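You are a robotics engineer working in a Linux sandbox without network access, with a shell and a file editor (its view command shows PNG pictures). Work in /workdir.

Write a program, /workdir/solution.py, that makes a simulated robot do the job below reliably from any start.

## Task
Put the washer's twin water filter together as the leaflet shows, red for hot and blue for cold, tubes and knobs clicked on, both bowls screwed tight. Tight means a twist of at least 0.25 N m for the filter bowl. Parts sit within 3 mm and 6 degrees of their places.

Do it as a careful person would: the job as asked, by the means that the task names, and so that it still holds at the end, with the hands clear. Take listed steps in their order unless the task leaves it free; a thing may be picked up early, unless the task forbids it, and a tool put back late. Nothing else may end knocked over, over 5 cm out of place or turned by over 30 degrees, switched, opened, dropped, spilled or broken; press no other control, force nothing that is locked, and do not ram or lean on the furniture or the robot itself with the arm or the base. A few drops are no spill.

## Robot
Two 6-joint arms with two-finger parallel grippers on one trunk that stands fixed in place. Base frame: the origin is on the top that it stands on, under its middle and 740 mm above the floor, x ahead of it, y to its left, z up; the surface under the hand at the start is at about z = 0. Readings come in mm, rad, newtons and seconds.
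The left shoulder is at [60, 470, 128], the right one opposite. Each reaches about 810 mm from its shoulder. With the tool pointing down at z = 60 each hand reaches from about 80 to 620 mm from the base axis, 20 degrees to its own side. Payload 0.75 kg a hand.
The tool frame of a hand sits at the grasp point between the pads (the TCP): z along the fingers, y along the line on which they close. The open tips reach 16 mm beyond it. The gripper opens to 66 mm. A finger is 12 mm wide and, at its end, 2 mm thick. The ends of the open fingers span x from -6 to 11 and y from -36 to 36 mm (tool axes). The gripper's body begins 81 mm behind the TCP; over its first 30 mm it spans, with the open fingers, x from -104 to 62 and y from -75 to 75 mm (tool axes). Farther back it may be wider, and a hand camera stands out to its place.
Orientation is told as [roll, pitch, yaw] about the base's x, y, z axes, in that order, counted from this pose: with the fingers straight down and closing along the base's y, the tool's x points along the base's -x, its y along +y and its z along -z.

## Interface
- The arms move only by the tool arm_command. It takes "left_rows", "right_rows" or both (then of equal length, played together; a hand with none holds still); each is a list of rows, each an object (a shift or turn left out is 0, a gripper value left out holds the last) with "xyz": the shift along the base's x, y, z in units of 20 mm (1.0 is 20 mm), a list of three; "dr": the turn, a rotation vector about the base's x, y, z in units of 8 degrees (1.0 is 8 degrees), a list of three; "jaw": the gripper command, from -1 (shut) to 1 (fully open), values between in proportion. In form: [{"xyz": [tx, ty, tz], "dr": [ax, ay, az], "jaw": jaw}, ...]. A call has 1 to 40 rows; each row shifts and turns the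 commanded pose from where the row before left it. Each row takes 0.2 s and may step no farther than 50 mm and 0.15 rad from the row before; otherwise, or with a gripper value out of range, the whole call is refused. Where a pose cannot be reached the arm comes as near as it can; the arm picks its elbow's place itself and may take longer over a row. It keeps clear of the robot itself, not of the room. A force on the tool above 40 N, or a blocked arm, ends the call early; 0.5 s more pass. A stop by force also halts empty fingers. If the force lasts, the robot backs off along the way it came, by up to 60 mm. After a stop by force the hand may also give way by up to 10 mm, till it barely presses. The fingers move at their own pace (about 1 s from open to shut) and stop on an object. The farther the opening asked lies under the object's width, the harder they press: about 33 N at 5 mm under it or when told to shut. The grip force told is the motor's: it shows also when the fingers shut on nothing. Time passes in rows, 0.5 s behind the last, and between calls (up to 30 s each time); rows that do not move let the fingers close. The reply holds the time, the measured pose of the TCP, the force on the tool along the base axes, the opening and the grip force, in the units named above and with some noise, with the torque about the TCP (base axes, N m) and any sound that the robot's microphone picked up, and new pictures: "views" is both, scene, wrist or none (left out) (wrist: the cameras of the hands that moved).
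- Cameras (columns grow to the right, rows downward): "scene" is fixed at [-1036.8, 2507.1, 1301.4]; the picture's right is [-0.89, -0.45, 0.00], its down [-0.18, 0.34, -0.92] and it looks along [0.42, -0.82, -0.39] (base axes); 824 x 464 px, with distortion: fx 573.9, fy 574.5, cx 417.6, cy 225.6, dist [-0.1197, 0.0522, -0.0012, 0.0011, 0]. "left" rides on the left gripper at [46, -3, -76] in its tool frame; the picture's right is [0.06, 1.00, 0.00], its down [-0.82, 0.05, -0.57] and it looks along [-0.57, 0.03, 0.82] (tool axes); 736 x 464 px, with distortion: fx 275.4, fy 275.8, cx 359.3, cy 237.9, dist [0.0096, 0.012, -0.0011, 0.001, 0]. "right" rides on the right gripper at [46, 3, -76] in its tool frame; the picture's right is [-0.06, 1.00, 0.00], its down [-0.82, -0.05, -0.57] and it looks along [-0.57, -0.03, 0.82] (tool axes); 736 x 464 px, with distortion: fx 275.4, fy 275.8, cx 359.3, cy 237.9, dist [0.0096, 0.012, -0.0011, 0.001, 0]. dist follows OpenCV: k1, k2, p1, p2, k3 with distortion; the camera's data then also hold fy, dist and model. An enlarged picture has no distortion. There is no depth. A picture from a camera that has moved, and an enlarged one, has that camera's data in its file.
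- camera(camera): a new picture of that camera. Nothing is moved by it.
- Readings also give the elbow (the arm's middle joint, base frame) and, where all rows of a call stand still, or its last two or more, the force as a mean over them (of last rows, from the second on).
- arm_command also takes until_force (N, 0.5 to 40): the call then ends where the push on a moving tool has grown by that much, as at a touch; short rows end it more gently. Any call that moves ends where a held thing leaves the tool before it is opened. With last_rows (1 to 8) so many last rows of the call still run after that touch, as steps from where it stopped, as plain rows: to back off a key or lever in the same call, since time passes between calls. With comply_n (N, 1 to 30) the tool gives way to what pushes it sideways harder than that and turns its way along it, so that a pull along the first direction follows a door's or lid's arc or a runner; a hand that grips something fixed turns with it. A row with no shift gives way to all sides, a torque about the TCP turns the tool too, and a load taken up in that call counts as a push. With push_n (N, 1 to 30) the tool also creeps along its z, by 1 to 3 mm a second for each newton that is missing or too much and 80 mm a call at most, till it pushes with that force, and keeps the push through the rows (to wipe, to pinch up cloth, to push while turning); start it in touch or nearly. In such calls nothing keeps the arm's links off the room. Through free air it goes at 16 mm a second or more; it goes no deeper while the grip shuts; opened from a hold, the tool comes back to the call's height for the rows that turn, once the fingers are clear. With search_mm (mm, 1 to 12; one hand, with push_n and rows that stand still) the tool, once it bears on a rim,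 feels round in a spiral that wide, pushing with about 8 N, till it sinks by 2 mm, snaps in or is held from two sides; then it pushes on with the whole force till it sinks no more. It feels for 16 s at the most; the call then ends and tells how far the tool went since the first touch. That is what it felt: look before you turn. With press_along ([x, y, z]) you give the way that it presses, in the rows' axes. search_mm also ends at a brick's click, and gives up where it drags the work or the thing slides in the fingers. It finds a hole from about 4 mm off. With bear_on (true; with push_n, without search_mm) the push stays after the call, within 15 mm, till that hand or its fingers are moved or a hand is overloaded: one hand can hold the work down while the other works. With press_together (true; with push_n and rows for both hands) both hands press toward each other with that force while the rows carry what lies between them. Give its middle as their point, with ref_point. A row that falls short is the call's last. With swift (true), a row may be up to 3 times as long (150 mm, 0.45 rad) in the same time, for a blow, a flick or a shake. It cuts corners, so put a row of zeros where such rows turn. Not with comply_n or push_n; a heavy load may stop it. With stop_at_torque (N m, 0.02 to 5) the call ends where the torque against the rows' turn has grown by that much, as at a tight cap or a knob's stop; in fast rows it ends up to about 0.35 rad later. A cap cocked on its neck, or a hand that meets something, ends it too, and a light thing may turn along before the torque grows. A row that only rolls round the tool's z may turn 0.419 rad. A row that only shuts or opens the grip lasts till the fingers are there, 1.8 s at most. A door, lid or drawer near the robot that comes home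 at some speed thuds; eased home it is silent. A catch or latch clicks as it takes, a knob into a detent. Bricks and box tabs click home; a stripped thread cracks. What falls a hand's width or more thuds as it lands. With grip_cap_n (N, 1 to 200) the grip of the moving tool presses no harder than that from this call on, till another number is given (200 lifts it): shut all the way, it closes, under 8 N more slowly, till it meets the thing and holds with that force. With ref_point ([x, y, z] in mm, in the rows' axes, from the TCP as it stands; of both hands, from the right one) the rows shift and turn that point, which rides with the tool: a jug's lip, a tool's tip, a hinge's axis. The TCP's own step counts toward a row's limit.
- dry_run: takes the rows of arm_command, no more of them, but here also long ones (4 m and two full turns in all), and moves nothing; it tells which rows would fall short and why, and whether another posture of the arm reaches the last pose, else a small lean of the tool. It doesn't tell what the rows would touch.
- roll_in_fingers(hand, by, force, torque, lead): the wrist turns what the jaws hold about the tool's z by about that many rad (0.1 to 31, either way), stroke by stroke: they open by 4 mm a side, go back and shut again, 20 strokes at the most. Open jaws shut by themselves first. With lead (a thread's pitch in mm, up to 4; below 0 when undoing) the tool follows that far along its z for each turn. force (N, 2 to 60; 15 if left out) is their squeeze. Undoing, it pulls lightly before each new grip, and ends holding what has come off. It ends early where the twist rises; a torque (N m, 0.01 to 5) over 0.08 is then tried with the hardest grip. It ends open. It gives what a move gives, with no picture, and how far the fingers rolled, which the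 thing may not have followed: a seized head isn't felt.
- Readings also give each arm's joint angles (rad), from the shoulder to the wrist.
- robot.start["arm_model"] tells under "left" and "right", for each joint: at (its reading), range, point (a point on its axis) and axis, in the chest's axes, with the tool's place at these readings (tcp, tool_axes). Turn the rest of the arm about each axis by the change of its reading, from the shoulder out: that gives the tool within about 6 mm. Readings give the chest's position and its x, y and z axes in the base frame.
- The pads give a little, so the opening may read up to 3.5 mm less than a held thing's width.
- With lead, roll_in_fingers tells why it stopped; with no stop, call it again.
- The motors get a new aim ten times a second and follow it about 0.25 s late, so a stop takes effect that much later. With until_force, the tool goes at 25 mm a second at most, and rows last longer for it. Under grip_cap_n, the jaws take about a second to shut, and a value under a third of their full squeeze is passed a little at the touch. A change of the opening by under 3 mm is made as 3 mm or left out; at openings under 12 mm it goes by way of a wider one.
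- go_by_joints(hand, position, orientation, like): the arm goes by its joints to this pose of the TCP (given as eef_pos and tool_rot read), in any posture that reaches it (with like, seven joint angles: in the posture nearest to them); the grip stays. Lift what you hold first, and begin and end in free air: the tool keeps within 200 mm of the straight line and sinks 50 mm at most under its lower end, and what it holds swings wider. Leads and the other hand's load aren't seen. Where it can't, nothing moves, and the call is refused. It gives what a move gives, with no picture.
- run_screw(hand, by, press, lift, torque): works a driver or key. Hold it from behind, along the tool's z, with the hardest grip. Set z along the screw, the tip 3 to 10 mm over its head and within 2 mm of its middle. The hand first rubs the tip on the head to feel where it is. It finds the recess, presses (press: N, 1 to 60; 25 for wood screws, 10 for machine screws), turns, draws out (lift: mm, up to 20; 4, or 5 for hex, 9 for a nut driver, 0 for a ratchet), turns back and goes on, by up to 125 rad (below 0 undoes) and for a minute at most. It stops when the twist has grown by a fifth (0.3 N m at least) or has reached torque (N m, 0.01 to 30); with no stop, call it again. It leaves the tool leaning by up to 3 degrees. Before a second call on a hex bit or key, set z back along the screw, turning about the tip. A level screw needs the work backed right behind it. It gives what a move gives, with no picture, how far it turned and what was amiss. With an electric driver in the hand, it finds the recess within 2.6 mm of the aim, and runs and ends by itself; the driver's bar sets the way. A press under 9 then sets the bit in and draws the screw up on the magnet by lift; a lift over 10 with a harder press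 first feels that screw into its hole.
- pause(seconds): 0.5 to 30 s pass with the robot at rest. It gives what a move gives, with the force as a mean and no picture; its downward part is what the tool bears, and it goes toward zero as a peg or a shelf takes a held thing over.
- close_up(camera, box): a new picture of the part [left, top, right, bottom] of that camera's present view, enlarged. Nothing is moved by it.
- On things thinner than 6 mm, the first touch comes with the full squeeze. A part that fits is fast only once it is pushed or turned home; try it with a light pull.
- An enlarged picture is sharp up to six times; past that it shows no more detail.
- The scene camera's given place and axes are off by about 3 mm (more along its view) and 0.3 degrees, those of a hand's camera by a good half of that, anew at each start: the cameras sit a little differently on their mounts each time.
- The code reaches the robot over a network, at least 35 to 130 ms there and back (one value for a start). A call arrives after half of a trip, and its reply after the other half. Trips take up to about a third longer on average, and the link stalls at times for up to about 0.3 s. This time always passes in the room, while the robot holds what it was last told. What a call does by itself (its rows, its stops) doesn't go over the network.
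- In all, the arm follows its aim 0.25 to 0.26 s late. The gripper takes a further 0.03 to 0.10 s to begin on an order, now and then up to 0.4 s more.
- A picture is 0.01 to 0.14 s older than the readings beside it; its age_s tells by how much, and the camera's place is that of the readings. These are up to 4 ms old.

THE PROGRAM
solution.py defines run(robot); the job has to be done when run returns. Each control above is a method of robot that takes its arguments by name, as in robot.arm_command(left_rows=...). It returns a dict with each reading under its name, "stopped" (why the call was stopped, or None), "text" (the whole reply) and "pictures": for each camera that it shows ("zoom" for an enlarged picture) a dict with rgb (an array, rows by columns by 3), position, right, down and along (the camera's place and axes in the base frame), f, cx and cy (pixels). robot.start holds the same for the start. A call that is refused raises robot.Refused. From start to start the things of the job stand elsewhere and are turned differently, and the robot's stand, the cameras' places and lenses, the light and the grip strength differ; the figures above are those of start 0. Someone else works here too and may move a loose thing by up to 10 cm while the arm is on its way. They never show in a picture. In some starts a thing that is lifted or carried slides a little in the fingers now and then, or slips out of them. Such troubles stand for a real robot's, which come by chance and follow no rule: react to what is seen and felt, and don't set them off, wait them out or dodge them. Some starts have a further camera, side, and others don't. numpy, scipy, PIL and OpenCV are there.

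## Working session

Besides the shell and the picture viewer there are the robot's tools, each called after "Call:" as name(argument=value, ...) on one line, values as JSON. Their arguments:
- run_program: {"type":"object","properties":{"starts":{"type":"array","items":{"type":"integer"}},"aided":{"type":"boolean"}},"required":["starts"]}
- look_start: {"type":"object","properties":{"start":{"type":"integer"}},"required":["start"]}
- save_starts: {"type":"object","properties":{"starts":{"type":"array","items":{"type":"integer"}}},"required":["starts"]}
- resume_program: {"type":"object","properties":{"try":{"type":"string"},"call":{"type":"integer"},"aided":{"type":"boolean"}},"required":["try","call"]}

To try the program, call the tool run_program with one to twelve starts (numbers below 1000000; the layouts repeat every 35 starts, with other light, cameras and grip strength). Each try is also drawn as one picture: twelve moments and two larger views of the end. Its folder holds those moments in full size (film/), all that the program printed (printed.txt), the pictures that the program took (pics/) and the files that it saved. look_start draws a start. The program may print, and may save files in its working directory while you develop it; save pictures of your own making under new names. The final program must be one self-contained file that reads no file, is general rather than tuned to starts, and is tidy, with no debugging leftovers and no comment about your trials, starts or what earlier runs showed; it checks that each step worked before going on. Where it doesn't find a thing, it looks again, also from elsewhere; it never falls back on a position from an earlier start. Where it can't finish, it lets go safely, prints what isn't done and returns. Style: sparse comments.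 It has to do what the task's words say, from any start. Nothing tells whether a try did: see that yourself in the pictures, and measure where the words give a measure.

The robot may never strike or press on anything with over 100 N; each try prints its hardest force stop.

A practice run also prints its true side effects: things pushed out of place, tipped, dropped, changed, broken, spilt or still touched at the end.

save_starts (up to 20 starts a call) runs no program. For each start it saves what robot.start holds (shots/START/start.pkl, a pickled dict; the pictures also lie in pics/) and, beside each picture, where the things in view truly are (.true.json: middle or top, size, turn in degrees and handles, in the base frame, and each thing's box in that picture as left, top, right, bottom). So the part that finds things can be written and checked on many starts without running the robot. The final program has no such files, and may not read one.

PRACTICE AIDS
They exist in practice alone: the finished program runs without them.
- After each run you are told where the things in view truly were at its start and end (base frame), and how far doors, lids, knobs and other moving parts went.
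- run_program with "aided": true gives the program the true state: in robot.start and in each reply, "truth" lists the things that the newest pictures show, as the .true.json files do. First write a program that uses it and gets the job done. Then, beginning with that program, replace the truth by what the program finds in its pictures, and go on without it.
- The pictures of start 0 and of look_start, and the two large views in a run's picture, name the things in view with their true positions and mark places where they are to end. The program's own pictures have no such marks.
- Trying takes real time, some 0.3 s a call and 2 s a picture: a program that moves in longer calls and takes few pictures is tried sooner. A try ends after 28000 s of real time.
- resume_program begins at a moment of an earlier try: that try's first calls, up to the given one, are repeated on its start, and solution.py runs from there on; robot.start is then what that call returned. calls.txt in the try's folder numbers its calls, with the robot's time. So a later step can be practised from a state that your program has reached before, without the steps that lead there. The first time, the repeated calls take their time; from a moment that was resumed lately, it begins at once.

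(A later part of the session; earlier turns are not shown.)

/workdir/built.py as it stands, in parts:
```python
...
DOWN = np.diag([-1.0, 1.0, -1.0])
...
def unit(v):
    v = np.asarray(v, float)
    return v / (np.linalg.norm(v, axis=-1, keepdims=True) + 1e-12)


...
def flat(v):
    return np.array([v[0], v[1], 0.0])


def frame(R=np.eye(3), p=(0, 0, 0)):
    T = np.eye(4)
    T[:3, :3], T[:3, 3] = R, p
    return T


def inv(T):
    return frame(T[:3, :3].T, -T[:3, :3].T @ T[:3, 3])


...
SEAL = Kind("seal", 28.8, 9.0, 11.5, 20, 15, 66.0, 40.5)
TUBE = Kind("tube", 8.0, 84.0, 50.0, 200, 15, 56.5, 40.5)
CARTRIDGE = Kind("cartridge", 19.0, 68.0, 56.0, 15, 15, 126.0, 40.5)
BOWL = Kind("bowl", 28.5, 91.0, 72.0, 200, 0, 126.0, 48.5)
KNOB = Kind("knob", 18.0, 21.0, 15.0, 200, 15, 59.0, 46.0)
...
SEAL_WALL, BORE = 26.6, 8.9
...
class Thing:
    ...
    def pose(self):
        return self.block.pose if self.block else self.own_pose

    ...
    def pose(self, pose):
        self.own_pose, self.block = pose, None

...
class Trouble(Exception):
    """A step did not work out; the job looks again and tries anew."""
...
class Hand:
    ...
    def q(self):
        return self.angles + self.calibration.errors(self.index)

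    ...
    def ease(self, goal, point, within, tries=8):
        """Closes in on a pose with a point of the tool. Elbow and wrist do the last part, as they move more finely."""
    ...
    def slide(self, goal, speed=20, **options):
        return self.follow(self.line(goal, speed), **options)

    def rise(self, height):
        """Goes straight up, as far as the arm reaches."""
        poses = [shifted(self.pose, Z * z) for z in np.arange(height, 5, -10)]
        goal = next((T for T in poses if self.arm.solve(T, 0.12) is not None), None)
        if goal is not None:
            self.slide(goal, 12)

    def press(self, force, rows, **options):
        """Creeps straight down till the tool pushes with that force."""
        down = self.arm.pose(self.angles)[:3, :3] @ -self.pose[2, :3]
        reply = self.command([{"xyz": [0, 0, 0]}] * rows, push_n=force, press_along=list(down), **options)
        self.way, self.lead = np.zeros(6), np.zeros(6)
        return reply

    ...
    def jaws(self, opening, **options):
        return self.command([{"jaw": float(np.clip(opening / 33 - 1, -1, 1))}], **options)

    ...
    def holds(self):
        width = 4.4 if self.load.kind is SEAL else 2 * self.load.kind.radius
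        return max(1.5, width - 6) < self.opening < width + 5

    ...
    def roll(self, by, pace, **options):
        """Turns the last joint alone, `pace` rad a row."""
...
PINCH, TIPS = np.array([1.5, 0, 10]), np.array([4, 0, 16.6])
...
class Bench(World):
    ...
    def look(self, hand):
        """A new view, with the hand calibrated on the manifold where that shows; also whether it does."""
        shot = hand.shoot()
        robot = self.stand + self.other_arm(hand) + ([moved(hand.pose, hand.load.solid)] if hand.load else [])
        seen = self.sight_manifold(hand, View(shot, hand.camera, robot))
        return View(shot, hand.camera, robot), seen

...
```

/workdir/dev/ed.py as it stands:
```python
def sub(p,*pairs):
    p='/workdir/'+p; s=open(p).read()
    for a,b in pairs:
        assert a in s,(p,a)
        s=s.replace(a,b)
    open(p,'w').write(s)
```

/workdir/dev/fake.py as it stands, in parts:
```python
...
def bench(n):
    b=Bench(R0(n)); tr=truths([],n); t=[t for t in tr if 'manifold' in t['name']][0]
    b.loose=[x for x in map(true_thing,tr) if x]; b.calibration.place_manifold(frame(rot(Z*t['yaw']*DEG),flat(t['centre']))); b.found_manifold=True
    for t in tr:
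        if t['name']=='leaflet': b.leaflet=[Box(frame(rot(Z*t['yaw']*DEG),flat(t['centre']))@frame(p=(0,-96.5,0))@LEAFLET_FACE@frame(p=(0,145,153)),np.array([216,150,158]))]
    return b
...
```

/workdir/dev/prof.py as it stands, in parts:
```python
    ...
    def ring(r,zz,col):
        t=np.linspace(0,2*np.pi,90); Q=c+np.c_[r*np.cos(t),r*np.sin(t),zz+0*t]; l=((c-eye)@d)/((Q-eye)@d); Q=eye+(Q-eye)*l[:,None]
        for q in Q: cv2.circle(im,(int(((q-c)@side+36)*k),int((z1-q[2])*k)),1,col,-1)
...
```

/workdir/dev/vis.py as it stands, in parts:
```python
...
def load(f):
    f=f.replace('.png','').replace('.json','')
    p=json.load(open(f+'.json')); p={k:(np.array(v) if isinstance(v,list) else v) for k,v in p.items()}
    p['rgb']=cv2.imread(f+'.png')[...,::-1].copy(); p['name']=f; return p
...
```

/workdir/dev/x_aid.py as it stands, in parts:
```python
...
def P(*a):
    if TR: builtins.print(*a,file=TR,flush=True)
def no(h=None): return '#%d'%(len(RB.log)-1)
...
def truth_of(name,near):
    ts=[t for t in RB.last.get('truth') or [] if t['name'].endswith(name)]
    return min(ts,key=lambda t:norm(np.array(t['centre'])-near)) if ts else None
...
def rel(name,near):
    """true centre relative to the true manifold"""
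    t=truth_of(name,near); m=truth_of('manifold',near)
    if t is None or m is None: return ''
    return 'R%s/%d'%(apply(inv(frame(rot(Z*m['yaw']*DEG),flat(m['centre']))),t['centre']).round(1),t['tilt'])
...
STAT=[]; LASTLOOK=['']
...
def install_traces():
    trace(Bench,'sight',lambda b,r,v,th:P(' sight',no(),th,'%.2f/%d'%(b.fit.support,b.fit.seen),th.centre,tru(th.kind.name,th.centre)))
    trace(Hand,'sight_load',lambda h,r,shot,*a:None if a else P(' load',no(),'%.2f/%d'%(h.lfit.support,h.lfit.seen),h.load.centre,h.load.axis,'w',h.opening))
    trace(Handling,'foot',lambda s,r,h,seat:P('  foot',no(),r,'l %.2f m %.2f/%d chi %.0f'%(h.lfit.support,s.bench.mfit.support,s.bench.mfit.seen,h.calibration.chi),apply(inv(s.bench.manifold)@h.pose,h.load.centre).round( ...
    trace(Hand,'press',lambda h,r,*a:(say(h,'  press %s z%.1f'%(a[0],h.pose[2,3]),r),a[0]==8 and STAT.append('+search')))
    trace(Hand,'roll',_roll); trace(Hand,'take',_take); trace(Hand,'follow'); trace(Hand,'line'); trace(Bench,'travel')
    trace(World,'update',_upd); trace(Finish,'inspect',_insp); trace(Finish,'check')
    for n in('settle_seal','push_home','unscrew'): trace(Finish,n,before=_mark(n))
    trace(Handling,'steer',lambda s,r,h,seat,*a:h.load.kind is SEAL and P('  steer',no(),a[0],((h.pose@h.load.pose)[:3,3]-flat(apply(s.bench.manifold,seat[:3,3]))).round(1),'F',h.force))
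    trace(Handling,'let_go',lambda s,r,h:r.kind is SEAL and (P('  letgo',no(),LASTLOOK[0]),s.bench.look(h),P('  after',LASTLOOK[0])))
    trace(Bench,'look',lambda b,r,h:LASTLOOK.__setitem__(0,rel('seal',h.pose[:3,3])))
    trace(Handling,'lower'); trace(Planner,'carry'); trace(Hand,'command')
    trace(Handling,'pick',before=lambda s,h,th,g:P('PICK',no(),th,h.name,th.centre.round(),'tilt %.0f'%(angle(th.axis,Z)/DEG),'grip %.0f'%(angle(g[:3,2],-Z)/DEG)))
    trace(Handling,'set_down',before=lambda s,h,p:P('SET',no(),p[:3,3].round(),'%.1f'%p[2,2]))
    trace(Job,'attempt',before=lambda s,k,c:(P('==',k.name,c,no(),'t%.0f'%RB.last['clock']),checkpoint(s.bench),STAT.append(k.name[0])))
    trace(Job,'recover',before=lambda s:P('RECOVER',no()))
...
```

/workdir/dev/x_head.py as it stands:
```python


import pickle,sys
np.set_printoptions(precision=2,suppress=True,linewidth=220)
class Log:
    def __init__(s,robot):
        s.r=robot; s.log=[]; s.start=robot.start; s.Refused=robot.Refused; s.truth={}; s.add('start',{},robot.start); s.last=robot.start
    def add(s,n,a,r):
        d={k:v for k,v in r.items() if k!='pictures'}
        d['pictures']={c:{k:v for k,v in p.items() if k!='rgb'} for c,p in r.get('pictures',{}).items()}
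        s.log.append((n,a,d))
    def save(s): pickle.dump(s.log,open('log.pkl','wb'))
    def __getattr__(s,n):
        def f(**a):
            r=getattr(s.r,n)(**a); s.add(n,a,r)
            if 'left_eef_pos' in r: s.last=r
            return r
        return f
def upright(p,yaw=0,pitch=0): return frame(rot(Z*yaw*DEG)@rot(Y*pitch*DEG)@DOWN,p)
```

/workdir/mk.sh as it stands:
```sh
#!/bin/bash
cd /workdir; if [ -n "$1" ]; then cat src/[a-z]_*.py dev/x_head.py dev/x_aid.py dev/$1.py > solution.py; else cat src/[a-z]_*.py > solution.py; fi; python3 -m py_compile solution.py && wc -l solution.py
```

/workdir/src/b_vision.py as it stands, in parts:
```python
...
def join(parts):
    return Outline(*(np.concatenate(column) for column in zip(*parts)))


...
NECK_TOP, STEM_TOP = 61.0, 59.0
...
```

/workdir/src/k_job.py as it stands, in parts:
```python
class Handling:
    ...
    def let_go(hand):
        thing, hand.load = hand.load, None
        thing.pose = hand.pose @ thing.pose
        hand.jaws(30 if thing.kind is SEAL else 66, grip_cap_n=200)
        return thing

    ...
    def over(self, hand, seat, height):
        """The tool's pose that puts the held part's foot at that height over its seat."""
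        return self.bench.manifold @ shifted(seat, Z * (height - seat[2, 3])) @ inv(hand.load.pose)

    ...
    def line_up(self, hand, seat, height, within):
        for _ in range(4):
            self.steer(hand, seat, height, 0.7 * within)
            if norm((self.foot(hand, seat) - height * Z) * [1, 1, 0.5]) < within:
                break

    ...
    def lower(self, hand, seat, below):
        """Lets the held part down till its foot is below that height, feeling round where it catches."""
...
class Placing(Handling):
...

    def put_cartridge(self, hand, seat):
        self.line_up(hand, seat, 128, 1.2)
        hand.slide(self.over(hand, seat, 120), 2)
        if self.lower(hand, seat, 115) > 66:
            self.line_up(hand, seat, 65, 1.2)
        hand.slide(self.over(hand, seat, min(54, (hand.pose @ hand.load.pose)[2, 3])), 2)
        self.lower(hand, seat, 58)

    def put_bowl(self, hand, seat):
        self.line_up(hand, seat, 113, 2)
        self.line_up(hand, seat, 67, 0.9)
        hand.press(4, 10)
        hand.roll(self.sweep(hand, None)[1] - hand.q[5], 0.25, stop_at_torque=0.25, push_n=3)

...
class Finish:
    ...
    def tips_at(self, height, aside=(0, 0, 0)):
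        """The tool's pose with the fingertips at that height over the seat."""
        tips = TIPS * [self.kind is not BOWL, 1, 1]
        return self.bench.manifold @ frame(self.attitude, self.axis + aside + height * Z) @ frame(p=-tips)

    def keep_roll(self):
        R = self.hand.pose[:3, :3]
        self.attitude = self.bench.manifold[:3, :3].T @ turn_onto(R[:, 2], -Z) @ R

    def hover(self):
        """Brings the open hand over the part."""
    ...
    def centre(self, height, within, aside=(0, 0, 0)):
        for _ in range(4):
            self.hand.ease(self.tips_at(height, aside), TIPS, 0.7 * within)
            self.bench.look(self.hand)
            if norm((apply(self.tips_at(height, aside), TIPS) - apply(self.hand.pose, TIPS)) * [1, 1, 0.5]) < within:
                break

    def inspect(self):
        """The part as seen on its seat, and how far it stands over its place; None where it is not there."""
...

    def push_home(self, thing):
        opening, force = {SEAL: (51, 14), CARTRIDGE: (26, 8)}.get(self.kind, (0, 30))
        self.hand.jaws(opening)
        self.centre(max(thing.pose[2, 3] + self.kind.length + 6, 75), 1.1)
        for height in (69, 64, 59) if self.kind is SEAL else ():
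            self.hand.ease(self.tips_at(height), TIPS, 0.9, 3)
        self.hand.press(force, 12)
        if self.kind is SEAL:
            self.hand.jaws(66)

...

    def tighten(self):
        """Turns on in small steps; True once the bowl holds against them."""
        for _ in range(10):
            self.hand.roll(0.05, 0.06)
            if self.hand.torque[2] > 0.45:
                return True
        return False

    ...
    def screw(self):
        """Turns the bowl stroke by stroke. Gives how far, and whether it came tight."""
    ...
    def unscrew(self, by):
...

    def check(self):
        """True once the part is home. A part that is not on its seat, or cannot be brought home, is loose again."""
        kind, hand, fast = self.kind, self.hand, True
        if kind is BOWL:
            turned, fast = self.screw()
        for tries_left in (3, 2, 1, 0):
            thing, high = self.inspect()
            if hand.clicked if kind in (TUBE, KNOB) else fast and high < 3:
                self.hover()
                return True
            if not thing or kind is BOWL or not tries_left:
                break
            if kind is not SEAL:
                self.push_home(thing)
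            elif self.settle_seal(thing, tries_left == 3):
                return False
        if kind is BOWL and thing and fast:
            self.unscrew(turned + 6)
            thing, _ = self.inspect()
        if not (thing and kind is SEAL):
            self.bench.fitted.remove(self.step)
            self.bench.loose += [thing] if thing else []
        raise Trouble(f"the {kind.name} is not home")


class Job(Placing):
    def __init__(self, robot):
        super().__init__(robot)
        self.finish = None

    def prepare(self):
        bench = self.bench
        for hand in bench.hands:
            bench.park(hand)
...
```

```bash
cd /workdir && for s in 134 111; do echo ---- $s; awk '/== cartridge/{f=1} /== bowl/{f=0} f' runs/030_start$s/trace.txt | grep -v -E "steer|update|sight" | cut -c1-150 | sed "s/'head pan, tilt: [^']*'//" > /tmp/t.txt; tail -n 34 /tmp/t.txt; done; for f in runs/02[34]_*/trace.txt; do echo $f; awk '/== cartridge/{f=1} /== bowl/{f=0} f' $f | grep -E "press|inspect" | cut -c1-70 | tr '\n' ';' | sed 's/#[0-9]* t[0-9]* F//g; s/  */ /g' | cut -c1-500; echo; done
```

```text
---- 134
  press 8 z143.1 #450 t695 F [3.2, -4.7, 10.5] Tz 0.01 w 25.8 1.0 
 inspect #455 cartridge 0.88/113 high 16.3 R[-56.9   0.4  92. ]/1
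 push_home #455
  press 8 z142.3 #463 t713 F [2.1, -5.2, 9.9] Tz 0.02 w 25.8 0.7 
 inspect #468 cartridge 0.90/120 high 16.2 R[-57.9   0.1  92. ]/0
 push_home #468
  press 8 z142.9 #473 t728 F [2.2, -4.7, 10.0] Tz -0.01 w 25.9 0.2 
 inspect #478 cartridge 0.88/115 high 16.2 R[-58.2   1.1  91. ]/1
!! check #478 the cartridge is not home
RECOVER #478
== cartridge red #491 t756
PICK #491 red cartridge left [307.  41.  91.] tilt 3 grip 0
 load #500 0.61/116 [ 0.32 -0.23 29.94] [-0.01  0.01 -1.  ] w 37.0
  foot #502 [ -2.1    1.49 158.19] l 0.63 m 0.79/244 chi 2 [-58.8   0.8 192.1] R[-59.1   0.8 192. ]/4
  foot #504 [ -2.54   0.5  139.79] l 0.58 m 0.80/265 chi 2 [-57.9   2.6 173.8] R[-57.5   2.3 174. ]/2
  foot #513 [  0.17   0.36 127.66] l 0.59 m 0.80/255 chi 1 [-57.8  -0.3 161.7] R[-57.9   0.1 162. ]/1
  press 4 z167.2 #515 t797 F [6.6, -11.1, 2.0] Tz 0.02 w 37.0 13.0 
  foot #516 [ -0.23   0.93 103.76] l 0.58 m 0.81/264 chi 2 [-57.    0.8 137.8] R[-56.9   0.4 138. ]/2
  foot #522 [-0.49  0.77 64.95] l 0.65 m 0.79/275 chi 1 [-57.5   1.   98.9] R[-57.2   1.4  99. ]/0
  press 4 z102.9 #524 t809 F [0.0, -2.0, 11.3] Tz 0.02 w 37.0 13.0 
  foot #525 [-0.46 -1.32 39.06] l 0.18 m 0.75/265 chi 2 [-59.1   0.3  73.1] R[-58.2   1.1  74. ]/0
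 inspect #531 cartridge 0.95/72 high 0.2 R[-58.2   1.1  74. ]/0
== cartridge blue #533 t821
PICK #533 blue cartridge left [122. 209.  34.] tilt 1 grip 0
 load #542 0.73/115 [-0.99  0.44 29.74] [ 0.02 -0.02 -1.  ] w 37.1
  foot #544 [ -0.55  -1.34 149.56] l 0.51 m 0.74/273 chi 2 [ 56.2  -1.1 183.5] R[ 57.2  -1.4 184. ]/3
  foot #546 [  0.76  -2.11 142.33] l 0.50 m 0.75/272 chi 1 [ 56.5  -1.  176.3] R[ 57.2  -1.4 177. ]/1
  foot #555 [  0.14  -0.03 129.17] l 0.51 m 0.74/264 chi 1 [ 57.9  -0.4 163.2] R[ 58.2  -1.1 164. ]/2
  press 4 z173.3 #557 t859 F [3.9, -4.5, 1.0] Tz -0.01 w 37.1 12.2 
  foot #558 [ -0.23  -0.31 109.53] l 0.53 m 0.75/251 chi 1 [ 57.9   0.6 143.5] R[ 58.5   1.1 144. ]/1
  foot #563 [-0.05  0.7  65.38] l 0.55 m 0.75/247 chi 2 [58.6  0.8 99.4] R[ 58.5   1.1 100. ]/1
  press 4 z103.5 #565 t870 F [0.1, -1.3, 11.4] Tz 0.01 w 37.1 12.5 
  foot #566 [-0.09  0.8  39.86] l 0.37 m 0.74/241 chi 1 [58.7  0.3 73.9] R[58.5  1.1 74. ]/1
 inspect #572 cartridge 0.90/69 high -0.4 R[58.5  1.1 74. ]/0
---- 111
 inspect #285 cartridge 0.85/115 high 15.3 R[-56.8   0.3  91. ]/1
 push_home #285
  press 8 z140.8 #291 t416 F [0.3, -0.3, 12.7] Tz 0.02 w 26.0 0.1 
 inspect #296 cartridge 0.78/111 high 14.2 R[-56.8   0.3  90. ]/0
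 push_home #296
  press 8 z139.8 #302 t432 F [-0.4, -1.4, 13.3] Tz 0.02 w 26.4 0.9 
 inspect #307 cartridge 0.74/103 high 13.8 R[-56.8   0.3  89. ]/1
!! check #307 the cartridge is not home
RECOVER #307
== cartridge red #320 t456
PICK #320 red cartridge right [270. -97.  88.] tilt 1 grip 0
 load #329 0.66/118 [ 1.21  0.03 30.71] [-0.02  0.   -1.  ] w 37.2
  foot #331 [ -2.48   1.51 159.44] l 0.63 m 0.77/301 chi 0 [-57.3   2.  193.4] R[-56.    1.5 194. ]/0
  foot #333 [  2.14  -2.19 134.39] l 0.61 m 0.76/278 chi 1 [-59.5  -2.4 168.4] R[-58.9  -3.4 169. ]/2
  foot #336 [  0.33  -0.46 126.77] l 0.64 m 0.78/274 chi 1 [-58.4  -0.4 160.8] R[-57.5  -0.9 161. ]/1
  press 4 z169.1 #338 t484 F [1.9, 0.2, 2.5] Tz 0.02 w 37.2 15.9 
  foot #339 [ -1.92   0.   103.97] l 0.62 m 0.79/263 chi 1 [-58.7   1.9 138. ] R[-58.   1. 138.]/1
  foot #343 [-0.37 -0.47 65.52] l 0.60 m 0.75/246 chi 1 [-57.9   0.2  99.5] R[-56.5  -0.7 100. ]/1
  press 4 z105.4 #345 t493 F [2.2, 3.8, 1.6] Tz 0.0 w 37.2 15.8 
  foot #346 [-0.39  0.04 40.78] l 0.34 m 0.74/244 chi 0 [-58.4   0.5  74.8] R[-57.7   0.   75. ]/1
 inspect #352 cartridge 0.88/72 high 0.3 R[-57.7   0.   74. ]/0
== cartridge blue #354 t503
PICK #354 blue cartridge left [181. 340.  34.] tilt 0 grip 0
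 load #364 0.74/112 [ 1.12  0.07 31.06] [ 0.01 -0.   -1.  ] w 36.3
  foot #366 [ -5.33  14.18 146.24] l 0.54 m 0.81/440 chi 7 [ 69.7   8.1 180.2] R[ 69.4   7.  181. ]/2
  foot #368 [ -0.44   0.34 135.88] l 0.58 m 0.81/459 chi 2 [ 58.2   0.4 169.9] R[ 58.  -1. 171.]/0
  foot #377 [  1.43  -0.81 128.83] l 0.56 m 0.80/453 chi 1 [ 57.7  -1.2 162.8] R[ 57.2  -2.2 163. ]/1
  foot #385 [ -0.36  -0.05 128.95] l 0.58 m 0.80/455 chi 1 [ 58.    0.5 162.9] R[ 58.  -1. 164.]/1
  press 4 z153.4 #387 t547 F [2.3, -5.2, 1.5] Tz -0.01 w 36.3 12.0 
  foot #388 [-0.2  -0.31 87.84] l 0.64 m 0.78/423 chi 1 [ 57.3  -0.2 121.8] R[ 58.  -1. 122.]/1
  foot #392 [ 0.15  0.74 64.72] l 0.58 m 0.77/411 chi 1 [58.6 -0.2 98.7] R[58.9 -0.8 99. ]/0
  press 4 z104.5 #394 t556 F [4.0, -7.5, 6.7] Tz -0.01 w 36.3 12.2 
  foot #395 [ 1.09 -0.81 39.98] l 0.30 m 0.74/388 chi 1 [57.9 -0.9 74. ] R[58. -1. 74.]/1
 inspect #401 cartridge 0.86/72 high -0.5 R[58. -1. 74.]/0
runs/023_start36/trace.txt
 press 3 z101.9 [0.6, 3.6, 3.1] Tz 0.03 w 37.2 16.7 ; inspect #205 cartridge 1.00/74 [-57.71 0.06 72.83]/1 R[-57.1 -0. ; press 3 z115.7 [1.9, -2.3, 10.9] Tz -0.07 w 36.3 14.7 ; inspect #236 cartridge 0.94/88 [58.29 -0.07 87.38]/0 R[59.1 -0.1 89. ;

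runs/023_start37/trace.txt
 press 3 z101.6 [0.9, -1.9, 4.5] Tz -0.05 w 36.1 12.4 ; inspect #179 cartridge 0.80/74 [-58.13 -0.48 72.97]/0 R[-58. 0. ; press 3 z97.6 [1.3, -3.2, 4.2] Tz -0.04 w 36.1 13.9 ; inspect #208 cartridge 0.97/74 [57.55 0.74 72.73]/1 R[58. 1. 74.]/0;

runs/023_start39/trace.txt

runs/023_start40/trace.txt
 press 3 z103.9 [1.5, 3.2, 9.3] Tz 0.02 w 36.7 12.5 ; inspect #179 cartridge 1.00/75 [-58.48 0.05 73.12]/0 R[-59.2 0.5; press 3 z118.8 [-0.2, 0.6, 7.3] Tz -0.06 w 36.7 14.4 ; inspect #206 cartridge 0.85/115 [57.15 0.89 88.22]/2 R[58.4 -1.1 90.;

runs/024_start100/trace.txt
 press 4 z162.7 [5.1, 11.1, 2.2] Tz 0.03 w 36.1 16.0 ; press 4 z108.2 [0.3, 3.3, 3.4] Tz -0.01 w 36.1 16.0 ; inspect #205 cartridge 0.98/72 high 0.4 R[-57.1 -0. 74. ]/0; press 4 z164.3 [0.2, -1.3, 3.1] Tz 0.0 w 36.9 16.3 ; press 4 z121.5 [1.2, -1.4, 5.9] Tz -0.03 w 36.9 16.2 ; press 8 z114.3 [-0.7, -0.3, 11.7] Tz -0.03 w 36.9 16.1 [; press 8 z107.6 [-5.6, 14.7, 8.9] Tz -0.02 w 36.9 16.0 ['; press 4 z169.4 [3.2, -6.8, 1.7] Tz 0.03 w 36.9 13.6 ; press 4 z126.8 [-0.1, -0.5, 8.2] Tz 0.03 w 36.9 13.6

runs/024_start76/trace.txt
 press 4 z172.8 [2.7, 2.6, 3.3] Tz 0.04 w 36.3 13.3 ; press 4 z119.7 [1.2, 1.4, 8.2] Tz -0.01 w 36.1 16.0 ; press 8 z115.8 [0.5, 3.6, 10.9] Tz 0.09 w 36.1 16.1 ['th; press 8 z110.9 [2.6, 14.5, 9.7] Tz -0.12 w 36.1 16.2 ['t; press 4 z190.0 [0.1, 0.8, 3.0] Tz -0.01 w 36.1 13.3 ; press 8 z111.7 [-1.2, -0.5, 10.5] Tz 0.02 w 36.1 13.4 ['; press 4 z122.4 [-0.5, -1.5, 3.5] Tz 0.05 w 36.1 14.1 ; press 8 z107.0 [-0.4, 2.5, 7.4] Tz -0.23 w 36.1 13.4 ['t; press 4 z171.3 [1.5, 0.3, 3.2] Tz -0.01 w 36.1 13.9

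runs/024_start83/trace.txt

runs/024_start90/trace.txt

runs/024_start92/trace.txt

runs/024_start93/trace.txt

runs/024_start98/trace.txt

runs/024_start99/trace.txt
 press 4 z161.8 [5.5, 8.9, 1.1] Tz -0.01 w 37.0 16.2 ; press 4 z104.1 [-1.2, -1.0, 10.8] Tz 0.02 w 37.0 16.3 ; inspect #226 cartridge 0.88/74 high -0.1 R[-58.5 -1.1 74. ]/0; press 4 z173.2 [1.0, 0.6, 2.8] Tz -0.04 w 36.1 13.2 ; press 4 z109.3 [-1.5, -0.4, 3.4] Tz 0.01 w 36.1 12.8 ; inspect #261 cartridge 0.91/77 high 0.3 R[57.6 0.8 74. ]/0;
```

```bash
cd /workdir && cat > dev/mm.py <<'E'
import pickle,sys,numpy as np
for run in sys.argv[1:]:
    L=pickle.load(open(f'/workdir/runs/{run}/log.pkl','rb')); last=None; out=[]
    for i,(n,a,r) in enumerate(L):
        for t in r.get('truth') or []:
            if 'manifold' in t['name']:
                p=np.array([*t['centre'][:2],t['yaw']*2.])
                if last is not None and np.abs(p-last).max()>=2.5: out.append('#%d%s'%(i,(p-last).astype(int))); last=p
                if last is None: last=p
    print(run,' '.join(out))
E
python3 dev/mm.py 030_start134 030_start111; cat dev/lg.py | head -30; grep -n -E "^==|PICK|press|!!" runs/030_start134/trace.txt | sed -n '14,52p' | cut -c1-90
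```

```text
030_start134 #240[2 6 0] #288[2 8 0] #312[2 7 0] #349[2 5 0] #350[1 4 0] #742[-3  2  2]
030_start111 
from vis import *
d=glob.glob('/workdir/runs/'+sys.argv[1])[0]; L=pickle.load(open(d+'/log.pkl','rb')); h=sys.argv[2]; name=sys.argv[5] if len(sys.argv)>5 else None
for i in range(int(sys.argv[3]),min(int(sys.argv[4])+1,len(L))):
    n,a,r=L[i]; rows=a.get(h+'_rows') or []
    if h+'_eef_pos' not in r: continue
    sh=np.sum([x.get('xyz',[0,0,0]) for x in rows],0)*20 if rows else ''
    print(i,len(rows),sh if len(rows)==0 else sh.round(1),{k:v for k,v in a.items() if 'rows' not in k and k!='press_along'} or '',[round(x['jaw'],2) for x in rows if 'jaw' in x] or '','p',r[h+'_eef_pos'],'q',np.array(r[h+'_joint angles'])[[0,1,3,4,5,6]],'F',r[h+'_force'],'w',r[h+'_grip_width'],(r['stopped'] or '')[:60],[(list(map(int,t['centre'])),t['tilt']) for t in r.get('truth') or [] if name in t['name']] if name and r['pictures'] else '')
66:  press 24 z94.7 #175 t282 F [-4.7, 6.6, 22.8] Tz -0.04 w 14.2 32.4 ['heard: snap']
68:== cartridge red #184 t295
69:PICK #184 red cartridge right [ 343. -244.   34.] tilt 1 grip 15
77:  press 4 z161.2 #203 t329 F [0.6, 1.4, 1.9] Tz 0.05 w 37.0 12.6 
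81:  press 4 z122.1 #218 t346 F [1.8, 3.4, 3.6] Tz 0.11 w 36.5 15.8 
85:  press 8 z144.4 #232 t365 F [0.1, 0.1, 11.8] Tz 0.05 w 25.9 0.2 
88:!! follow #240 stopped in row 4 (right hand): the held thing left the tool; the command
91:== cartridge red #253 t401
94:  press 8 z145.0 #280 t436 F [2.7, 2.9, 9.9] Tz 0.03 w 25.4 0.0 
97:!! follow #288 stopped in row 4 (right hand): the held thing left the tool; the command
100:== cartridge red #301 t473
103:!! follow #312 stopped in row 4 (right hand): the held thing left the tool; the comman
106:== cartridge red #325 t519
109:  press 8 z143.9 #342 t546 F [1.5, 3.0, 10.6] Tz -0.02 w 25.8 0.1 
112:  press 8 z145.4 #372 t579 F [1.9, 2.9, 8.7] Tz 0.07 w 26.4 0.9 
115:  press 8 z144.6 #387 t599 F [1.8, 1.8, 12.1] Tz 0.06 w 26.2 0.8 
117:!! check #392 the cartridge is not home
120:== cartridge red #406 t630
121:PICK #406 red cartridge left [308.  41.  90.] tilt 2 grip 0
129:  press 4 z163.1 #423 t662 F [5.3, -8.5, 0.7] Tz 0.04 w 36.6 14.7 
132:  press 4 z122.9 #432 t673 F [-1.8, -0.2, 3.2] Tz -0.02 w 36.6 15.3 
136:  press 8 z143.1 #450 t695 F [3.2, -4.7, 10.5] Tz 0.01 w 25.8 1.0 
139:  press 8 z142.3 #463 t713 F [2.1, -5.2, 9.9] Tz 0.02 w 25.8 0.7 
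142:  press 8 z142.9 #473 t728 F [2.2, -4.7, 10.0] Tz -0.01 w 25.9 0.2 
144:!! check #478 the cartridge is not home
147:== cartridge red #491 t756
148:PICK #491 red cartridge left [307.  41.  91.] tilt 3 grip 0
156:  press 4 z167.2 #515 t797 F [6.6, -11.1, 2.0] Tz 0.02 w 37.0 13.0 
159:  press 4 z102.9 #524 t809 F [0.0, -2.0, 11.3] Tz 0.02 w 37.0 13.0 
162:== cartridge blue #533 t821
163:PICK #533 blue cartridge left [122. 209.  34.] tilt 1 grip 0
171:  press 4 z173.3 #557 t859 F [3.9, -4.5, 1.0] Tz -0.01 w 37.1 12.2 
174:  press 4 z103.5 #565 t870 F [0.1, -1.3, 11.4] Tz 0.01 w 37.1 12.5 
177:== bowl red #574 t882
178:PICK #574 bowl left [  54. -257.   27.] tilt 89 grip 45
187:  press 3 z69.5 #591 t913 F [1.6, -0.6, 7.2] Tz -0.07 w 54.6 32.6 
189:== bowl red #596 t918
190:PICK #596 bowl left [ 40. 163.  45.] tilt 0 grip 0
199:  press 4 z141.4 #619 t957 F [0.4, -1.5, 2.6] Tz 0.03 w 55.4 33.3 
```

```bash
cd /workdir && cat dev/crop.py dev/e14.py; cd dev && python3 crop.py 200 3 2 0 030_start134:219 030_start134:225 030_start134:231 030_start111:275
```

```text
from vis import *
# crop.py size scale cols overlay(0/1) run:call ...   (crop round the last fitted thing)
size,sc,cols,ov=int(sys.argv[1]),float(sys.argv[2]),int(sys.argv[3]),int(sys.argv[4]); ims=[]; ls=[]
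for a in sys.argv[5:]:
    run,c=a.split(':'); R={r['call']:r for r in recs(run) if any(isinstance(f['what'],tuple) for f in r['fits'])}; r=R[min(R,key=lambda k:abs(k-int(c)))]
    f=[f for f in r['fits'] if isinstance(f['what'],tuple)][-1]; s=reshot(r); u=s.project(apply(f['pose'],Z*KINDS[f['what'][0]].length*.55))[0]
    u=np.clip(u,size/2,np.array([736,464])-size/2); box=(u[0]-size/2,u[1]-size/2,u[0]+size/2,u[1]+size/2)
    if ov: im=drawrec(r,sc,box)
    else: im=cv2.resize(cv2.imread(r['file'])[int(box[1]):int(box[1])+size,int(box[0]):int(box[0])+size],None,fx=sc,fy=sc,interpolation=cv2.INTER_CUBIC); im=np.clip(im*(130/np.percentile(im,80)),0,255).astype(np.uint8)
    ims.append(im); ls.append(a[-7:]+' %.2f'%f['support'])
mont(ims,'/tmp/m.png',cols,labels=ls)
RESUME='/workdir/runs/027_start83/ck'+sorted((int(f[2:-4]) for f in __import__('os').listdir('/workdir/runs/027_start83') if f.startswith('ck')))[1].__str__()+'.pkl'
def go(job):
    b=job.bench; h=b.hands[0]; f=Finish(job,h,None,(SEAL,'red')); f.keep_roll(); b.look(h); f.hover()
    def st(tag):
        b.look(h); r=h.rest(); P(tag,no(),(apply(inv(b.manifold)@h.pose,TIPS)-f.axis).round(1),'F',h.force,'w',h.opening,LASTLOOK[0],'slack',h.slack*1e3)
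    h.jaws(51.5); f.centre(70,1.1); st('c')
    for z in (64,60,57,54,51,50):
        h.ease(f.tips_at(z),TIPS,.9,4); st(z)
    h.press(3,6); st('p3'); h.press(8,6); st('p8'); h.jaws(66); st('open'); f.inspect()
    rng=np.random.default_rng(0)
    for k in range(16):
        n=len(RB.log); g=f.tips_at(85+rng.uniform(-3,3),np.r_[rng.uniform(-3,3,2),0]); h.ease(g,TIPS,.7); P(len(RB.log)-n,(apply(g,TIPS)-apply(h.pose,TIPS)).round(1),h.slack*1e3)
```

View /tmp/m.png

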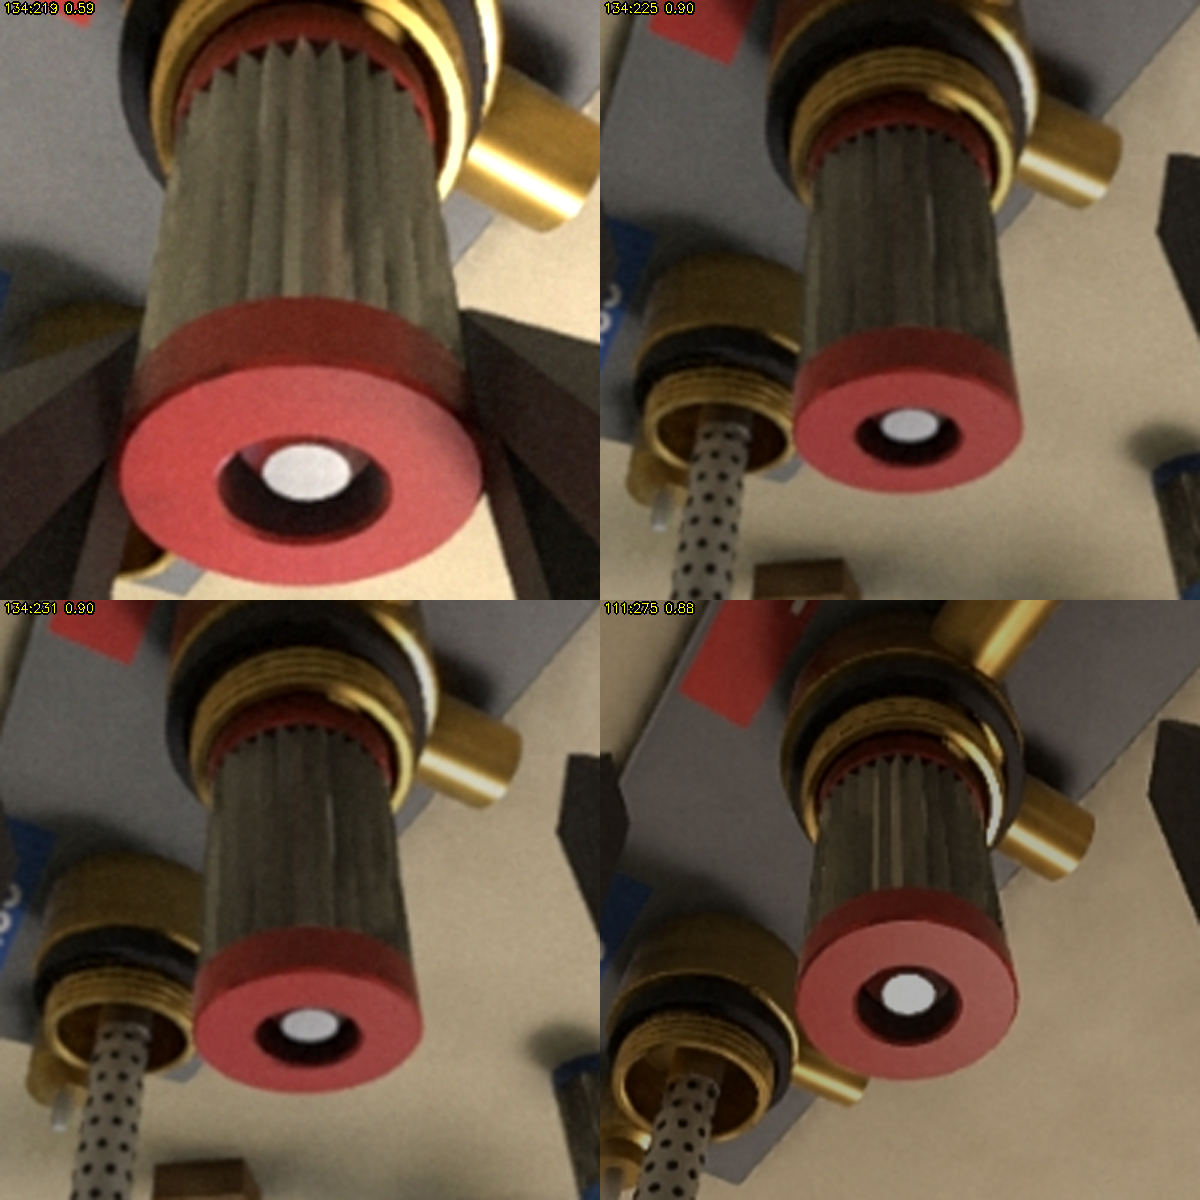

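```bash
cd /workdir/dev && python3 lg.py 030_start134 right 210 219 cartr | cut -c1-220; python3 lg.py 030_start111 right 262 269 cartr| cut -c1-220;  python3 lg.py 030_start111 right 340 346 cartr| cut -c1-220; python3 lg.py 030_start134 left 428 433 cartr | cut -c1-220
```

```text
210 1 [0 0 0] {'views': 'wrist'}  p [299.0, 10.0, 128.5] q [ 1.04  0.51  1.2   0.2   1.23 -0.83] F [-4.4, -6.4, -1.9] w 36.8  [([299, 9, 99], 1), ([120, 209, 34], 0)]
211 1 [-0.3  3.5  1.1]   p [298.9, 10.8, 129.2] q [ 1.04  0.51  1.19  0.2   1.24 -0.83] F [-6.1, -11.2, -1.0] w 36.8  
212 1 [ 2.3 -0.8  1. ]   p [298.8, 10.9, 129.3] q [ 1.04  0.51  1.19  0.19  1.24 -0.83] F [-7.5, -11.3, -2.6] w 36.8  
213 1 [0.2 0.3 0.3]   p [298.9, 11.0, 129.3] q [ 1.04  0.51  1.19  0.19  1.24 -0.83] F [-8.9, -12.7, -2.4] w 36.8  
214 1 [-3.7 -2.4 -5.6]   p [298.3, 11.9, 126.2] q [ 1.04  0.51  1.2   0.2   1.23 -0.83] F [-1.2, -0.1, 1.4] w 36.5  
215 1 [2.2 0.2 5.3]   p [298.9, 11.2, 128.5] q [ 1.04  0.51  1.19  0.19  1.24 -0.83] F [-4.5, -6.8, -2.3] w 36.5  
216 1 [0 0 0] {'views': 'wrist'}  p [298.9, 11.3, 128.8] q [ 1.04  0.51  1.19  0.19  1.24 -0.83] F [-4.9, -6.5, -2.3] w 36.5  [([299, 9, 99], 1), ([120, 209, 34], 0)]
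217 6 [-1.3 -1.2  1. ]   p [298.5, 11.8, 122.5] q [ 1.04  0.5   1.24  0.2   1.18 -0.83] F [4.0, 8.7, 0.5] w 36.5  
218 8 [0 0 0] {'push_n': 4}  p [298.2, 11.9, 122.3] q [ 1.04  0.48  1.26  0.2   1.15 -0.83] F [1.8, 3.4, 3.6] w 36.5  
219 1 [0 0 0] {'views': 'wrist'}  p [298.2, 11.9, 122.3] q [ 1.04  0.48  1.26  0.2   1.15 -0.83] F [0.8, 3.3, 2.7] w 36.5  [([299, 10, 92], 1), ([120, 209, 34], 0)]
262 1 [1.3 2.2 0.3]   p [266.7, -100.8, 129.9] q [ 1.03  0.28  1.54  0.07  1.37 -0.85] F [-5.6, -10.5, -0.5] w 36.3  
263 1 [ 0.4 -2.2  0.9]   p [266.7, -100.9, 129.8] q [ 1.03  0.28  1.53  0.07  1.37 -0.85] F [-4.7, -9.1, -2.9] w 36.3  
264 1 [0.8 0.3 1. ]   p [267.0, -100.9, 130.3] q [ 1.03  0.28  1.53  0.06  1.38 -0.85] F [-4.9, -9.4, -2.3] w 36.3  
265 1 [1.4 1.7 0.1]   p [266.7, -100.9, 130.6] q [ 1.03  0.28  1.53  0.06  1.38 -0.85] F [-5.4, -9.2, -1.3] w 36.3  
266 1 [0 0 0] {'views': 'wrist'}  p [266.8, -100.8, 130.6] q [ 1.03  0.28  1.53  0.06  1.38 -0.85] F [-5.5, -10.4, -0.2] w 36.3  [([268, -97, 100], 1), ([180, 344, 34], 0)]
267 6 [-2.7 -4.8 -5.9]   p [266.8, -101.0, 123.1] q [ 1.03  0.27  1.57  0.07  1.32 -0.86] F [3.4, 3.1, 3.1] w 36.3  
268 8 [0 0 0] {'push_n': 4}  p [266.6, -101.1, 122.9] q [ 1.03  0.26  1.59  0.07  1.3  -0.85] F [1.9, 3.1, 7.6] w 36.3  
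269 1 [0 0 0] {'views': 'wrist'}  p [266.6, -101.1, 122.9] q [ 1.03  0.26  1.59  0.07  1.3  -0.85] F [1.1, 2.7, 7.1] w 36.3  [([268, -97, 92], 0), ([180, 344, 34], 0)]
340 8 [  2.4  -1.2 -46. ]   p [265.8, -102.0, 124.8] q [ 1.02  0.27  1.56  0.08  1.34 -0.87] F [0.6, 1.6, 3.0] w 37.2  
341 1 [ 3.2  2.8 11. ]   p [266.5, -102.3, 129.8] q [ 1.02  0.27  1.55  0.08  1.36 -0.87] F [-3.3, -4.5, -2.3] w 37.2  
342 1 [0.3 0.8 0.9]   p [267.1, -101.4, 131.1] q [ 1.02  0.27  1.54  0.08  1.37 -0.87] F [-4.5, -8.1, -2.3] w 37.2  
343 1 [0 0 0] {'views': 'wrist'}  p [267.1, -101.4, 131.2] q [ 1.02  0.27  1.54  0.08  1.37 -0.87] F [-3.8, -6.1, -2.5] w 37.2  [([269, -97, 100], 1), ([180, 344, 34], 0)]
344 6 [-2.2 -3.1 -7.8]   p [266.9, -102.0, 119.9] q [ 1.02  0.27  1.58  0.08  1.32 -0.87] F [3.8, 6.4, 0.7] w 37.2  
345 8 [0 0 0] {'push_n': 4}  p [266.6, -102.7, 106.5] q [ 1.02  0.27  1.62  0.08  1.25 -0.87] F [2.2, 3.8, 1.6] w 37.2  
346 1 [0 0 0] {'views': 'wrist'}  p [266.7, -102.6, 106.3] q [ 1.02  0.27  1.62  0.08  1.25 -0.87] F [2.6, 3.7, 1.3] w 37.2  [([268, -98, 75], 1), ([180, 344, 34], 0)]
428 1 [0.4 0.  0.3]   p [305.0, 39.2, 131.7] q [1.04 0.5  1.17 0.03 1.46 2.5 ] F [-2.2, 3.1, -3.8] w 36.6  
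429 1 [ 1.  -1.1 -0. ]   p [305.2, 39.2, 131.7] q [1.04 0.5  1.17 0.02 1.46 2.5 ] F [-1.3, -0.8, -0.4] w 36.6  
430 1 [0 0 0] {'views': 'wrist'}  p [305.2, 39.2, 131.7] q [1.04 0.5  1.17 0.02 1.46 2.5 ] F [-1.0, -0.3, 0.0] w 36.6  [([307, 40, 100], 1), ([120, 209, 34], 0)]
431 6 [ -0.8   1.8 -14.9]   p [305.1, 39.1, 124.1] q [1.04 0.5  1.19 0.03 1.44 2.5 ] F [-2.8, 3.3, 1.9] w 36.6  
432 8 [0 0 0] {'push_n': 4}  p [305.2, 38.8, 124.0] q [1.04 0.51 1.19 0.03 1.44 2.5 ] F [-1.8, -0.2, 3.2] w 36.6  
433 1 [0 0 0] {'views': 'wrist'}  p [305.2, 38.8, 124.0] q [1.04 0.51 1.19 0.03 1.44 2.5 ] F [-1.2, 0.7, 3.9] w 36.6  [([307, 40, 92], 1), ([120, 209, 34], 0)]
```

```bash
cd /workdir && grep -E "foot #4[23]" runs/030_start134/trace.txt | cut -c1-140; cat > dev/e15.py <<'E'
RESUME='/workdir/runs/030_start134/ck406.pkl'
def go(job):
    b=job.bench; h=min(b.hands,key=lambda h:h.opening)
    def st(tag):
        b.look(h); P(tag,no(),h.pose[:3,3].round(1),'q6 %.2f'%h.q[5],'F',h.force,'Tz',h.torque[2],rel('red cartridge',h.pose[:3,3]),truth_of('red cartridge',h.pose[:3,3])['yaw'])
    st('0')
    for a in (.1,.1,.1,.1,-.3,-.2,-.2,-.2):
        h.roll(a,.04,push_n=3); st(a)
E
./mk.sh e15
```

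```text
  foot #421 [ -0.23   0.78 127.76] l 0.63 m 0.79/252 chi 3 [-57.4   0.4 161.8] R[-56.9   0.4 162. ]/0
  foot #424 [-0.42  0.89 98.44] l 0.60 m 0.80/259 chi 4 [-57.3   0.7 132.4] R[-56.9   0.4 132. ]/0
  foot #430 [ 0.    0.46 65.72] l 0.64 m 0.77/271 chi 3 [-57.6   0.6  99.7] R[-56.9   0.4 100. ]/1
  foot #433 [-0.36 -0.22 57.98] l 0.55 m 0.75/268 chi 1 [-58.1   0.6  92. ] R[-56.9   0.4  92. ]/1
2001 solution.py
```

Call:
resume_program(try="runs/030_start134", call=433, aided=true)

```text
start 134: the program ran to its end; ended at 696 s after 17 calls; force stops 0; side effects: wf cartridge red is still touched; picture: runs/031_start134/film.png
truly, at the start (base frame, mm): filter manifold middle [316.0, 64.0, 31.0], turned 72.0 degrees; red cartridge middle [343.0, -243.0, 34.0], turned -92.0 degrees; bowl seal middle [276.0, -447.0, 5.0], turned 164.0 degrees; blue cartridge middle [120.0, 209.0, 34.0], turned 56.0 degrees; strainer tube middle [285.0, 359.0, 42.0], turned -70.0 degrees; filter bowl middle [478.0, 345.0, 28.0], turned -123.0 degrees; strainer tube middle [399.0, -387.0, 42.0], turned -60.0 degrees; filter bowl middle [53.0, -259.0, 28.0], turned 178.0 degrees; blue valve knob middle [234.0, -198.0, 11.0], turned -147.0 degrees; leaflet middle [554.0, 41.0, 133.0], turned -85.0 degrees; holder block middle [399.0, -387.0, 11.0], turned -60.0 degrees; holder block middle [285.0, 359.0, 11.0], turned -70.0 degrees
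truly, at the end (base frame, mm): filter manifold middle [325.0, 94.0, 31.0], turned 72.0 degrees; red cartridge middle [306.0, 39.0, 74.0], turned 157.0 degrees; bowl seal middle [308.0, 39.0, 45.0], turned -89.0 degrees; blue cartridge middle [120.0, 209.0, 34.0], turned 56.0 degrees; filter bowl middle [478.0, 345.0, 28.0], turned -123.0 degrees; strainer tube middle [307.0, 39.0, 82.0], turned 31.0 degrees; filter bowl middle [53.0, -259.0, 28.0], turned 178.0 degrees; blue valve knob middle [234.0, -198.0, 11.0], turned -147.0 degrees; leaflet middle [554.0, 41.0, 133.0], turned -85.0 degrees; holder block middle [400.0, -387.0, 11.0], turned -60.0 degrees; holder block middle [285.0, 358.0, 11.0], turned -70.0 degrees
fitted 4 t696
```

```bash
cd /workdir && grep -v roll runs/031_start134/trace.txt | cut -c1-150
```

```text
0 #1 [307.4  38.5 122.9] q6 -2.53 F [-1.3 -0.2  2.9] Tz -0.02 R[-56.9   0.4  92. ]/1 122.0
0.1 #3 [307.2  38.4 122.5] q6 -2.46 F [ 0.4 -2.7  8.4] Tz 0.13 R[-56.9   0.4  92. ]/1 122.0
0.1 #5 [307.6  38.8 122.3] q6 -2.37 F [-0.3 -2.4  7.1] Tz 0.14 R[-56.9   0.4  92. ]/1 119.0
0.1 #7 [307.6  39.1 121.7] q6 -2.26 F [ 1.9 -4.5  4.9] Tz 0.2 R[-57.9   0.1  91. ]/1 113.0
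0.1 #9 [307.3  39.  121.1] q6 -2.14 F [-1.3 -1.9  2.3] Tz 0.01 R[-57.9   0.1  91. ]/1 106.0
-0.3 #11 [307.6  38.7 115.7] q6 -2.40 F [ 0.8 -1.3  5.6] Tz -0.34 R[-56.9   0.4  85. ]/0 121.0
-0.2 #13 [307.4  38.8 112. ] q6 -2.63 F [ 0.2 -2.4  3.1] Tz -0.01 R[-56.9   0.4  82. ]/0 134.0
-0.2 #15 [307.7  38.2 105.4] q6 -2.81 F [ 0.7 -3.4  9.7] Tz -0.31 R[-57.9   0.1  75. ]/1 143.0
-0.2 #17 [307.5  38.4 104.3] q6 -3.03 F [-0.3 -1.7  7.5] Tz -0.01 R[-58.2   1.1  74. ]/1 157.0
```

```bash
cd /workdir && python3 - <<'E'
import sys,re; sys.path.insert(0,'dev')
from ed import sub
s=open('src/k_job.py').read()
def block(a,b): 
    i=s.index(a); return s[i:s.index(b,i)]
sub('src/k_job.py',
(block("    def put_cartridge","    def put_bowl"),'''    def put_cartridge(self, hand, seat):
        """Threads it on the tube and, where it is a tight fit in the neck, twists it down."""
        self.line_up(hand, seat, 128, 1.2)
        hand.slide(self.over(hand, seat, 120), 2)
        if self.lower(hand, seat, 115) > 66:
            hand.slide(self.over(hand, seat, 64), 5)
        hand.press(4, 10)
        for twist in np.copysign(0.6, -hand.q[5]) * np.array([1, -1] * 3):
            if (hand.pose @ hand.load.pose)[2, 3] > CARTRIDGE.seat + 2:
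                hand.roll(twist, 0.06, push_n=5)

'''),
(block("    def push_home","    def tighten"),'''    def push_home(self, thing, hard):
        """Pushes on the part's top with the fingertips."""
        hand, top = self.hand, max(thing.pose[2, 3] + self.kind.length, 69)
        opening, force = {SEAL: (51, 14), CARTRIDGE: (26, 20)}.get(self.kind, (0, 30))
        self.hover()
        hand.jaws(opening)
        self.centre(top + 14, 3)
        self.centre(top + 5, 1.1)
        for height in (69, 64, 59) if self.kind is SEAL else ():
            hand.ease(self.tips_at(height), TIPS, 0.9, 3)
        if hard and self.kind is not SEAL:
            with contextlib.suppress(Trouble):
                hand.slide(self.tips_at(top - 30), 2, until_force=38)
        else:
            hand.press(force, 12)
        if self.kind is SEAL:
            hand.jaws(66)

    def face(self, ring):
        """Turns the hand so that one finger is over the ring's high side. Gives the foot of the wall there."""
        hand, pose = self.hand, inv(self.bench.manifold) @ ring.pose
        side = -flat(pose[:3, 2]) if pose[2, 2] < 0.997 else self.attitude[:, 1]
        turn = np.arctan(np.cross(self.attitude[:, 1], side)[2] / (self.attitude[:, 1] @ side + 1e-9))
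        turn += np.pi * np.sign(hand.q[5] - turn) * (abs(hand.q[5] - turn) > 2.6)
        hand.roll(-turn, 0.4)
        self.keep_roll()
        return pose[:3, 3] + SEAL_WALL * unit(side - (side @ pose[:3, 2]) * pose[:3, 2]) - self.axis

    def take_up(self, thing):
        """Lifts the part off its seat for a new try."""
        hand, kind = self.hand, self.kind
        self.hover()
        if kind is SEAL:
            tips = self.face(thing) + 5 * Z
            hand.jaws(22)
        else:
            tips = (thing.pose[2, 3] + kind.grip + PINCH[2] - TIPS[2]) * Z
        self.centre(tips[2] + 10, 1.5, flat(tips))
        hand.ease(self.tips_at(tips[2], flat(tips)), TIPS, 0.9, 5)
        hand.jaws(0, grip_cap_n=kind.squeeze)
        thing.pose, hand.load = inv(hand.pose) @ thing.pose, thing
        if kind is SEAL:
            thing.pose = frame(DOWN, TIPS + [0, np.copysign(SEAL_WALL, thing.pose[1, 3]), 5])
        if not hand.holds():
            self.job.let_go(hand)
            raise Trouble(f"the {thing} is not in the fingers")
        self.bench.fitted.remove(self.step)
        hand.rise(kind.entry + 45 - kind.seat)

'''),
(block("    def check(self):","class Job"),'''    def check(self):
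        """True once the part is home. One that cannot be brought home is taken up again."""
        kind, hand = self.kind, self.hand
        turned, fast = self.screw() if kind is BOWL else (0, True)
        for tries in range(4):
            thing, high = self.inspect()
            if hand.clicked if kind in (TUBE, KNOB) else fast and high < 3:
                self.hover()
                return True
            if not thing:
                self.bench.fitted.remove(self.step)
                raise Trouble(f"the {kind.name} has left its seat")
            rides = kind is SEAL and self.face(thing)[2] > NECK_TOP + (-1.5 if tries else 1)
            if rides or kind is BOWL or tries == 3:
                break
            self.push_home(thing, tries > 0)
        if kind is BOWL:
            self.unscrew(turned + 6 if fast else 0)
        self.take_up(thing)
        return False


'''))
sub('dev/x_aid.py',("('settle_seal','push_home','unscrew')","('take_up','push_home','unscrew')"),("a[0]==8 and STAT","a[0]==8 and STAT"))
E
./mk.sh all
```

```text
2009 solution.py
```

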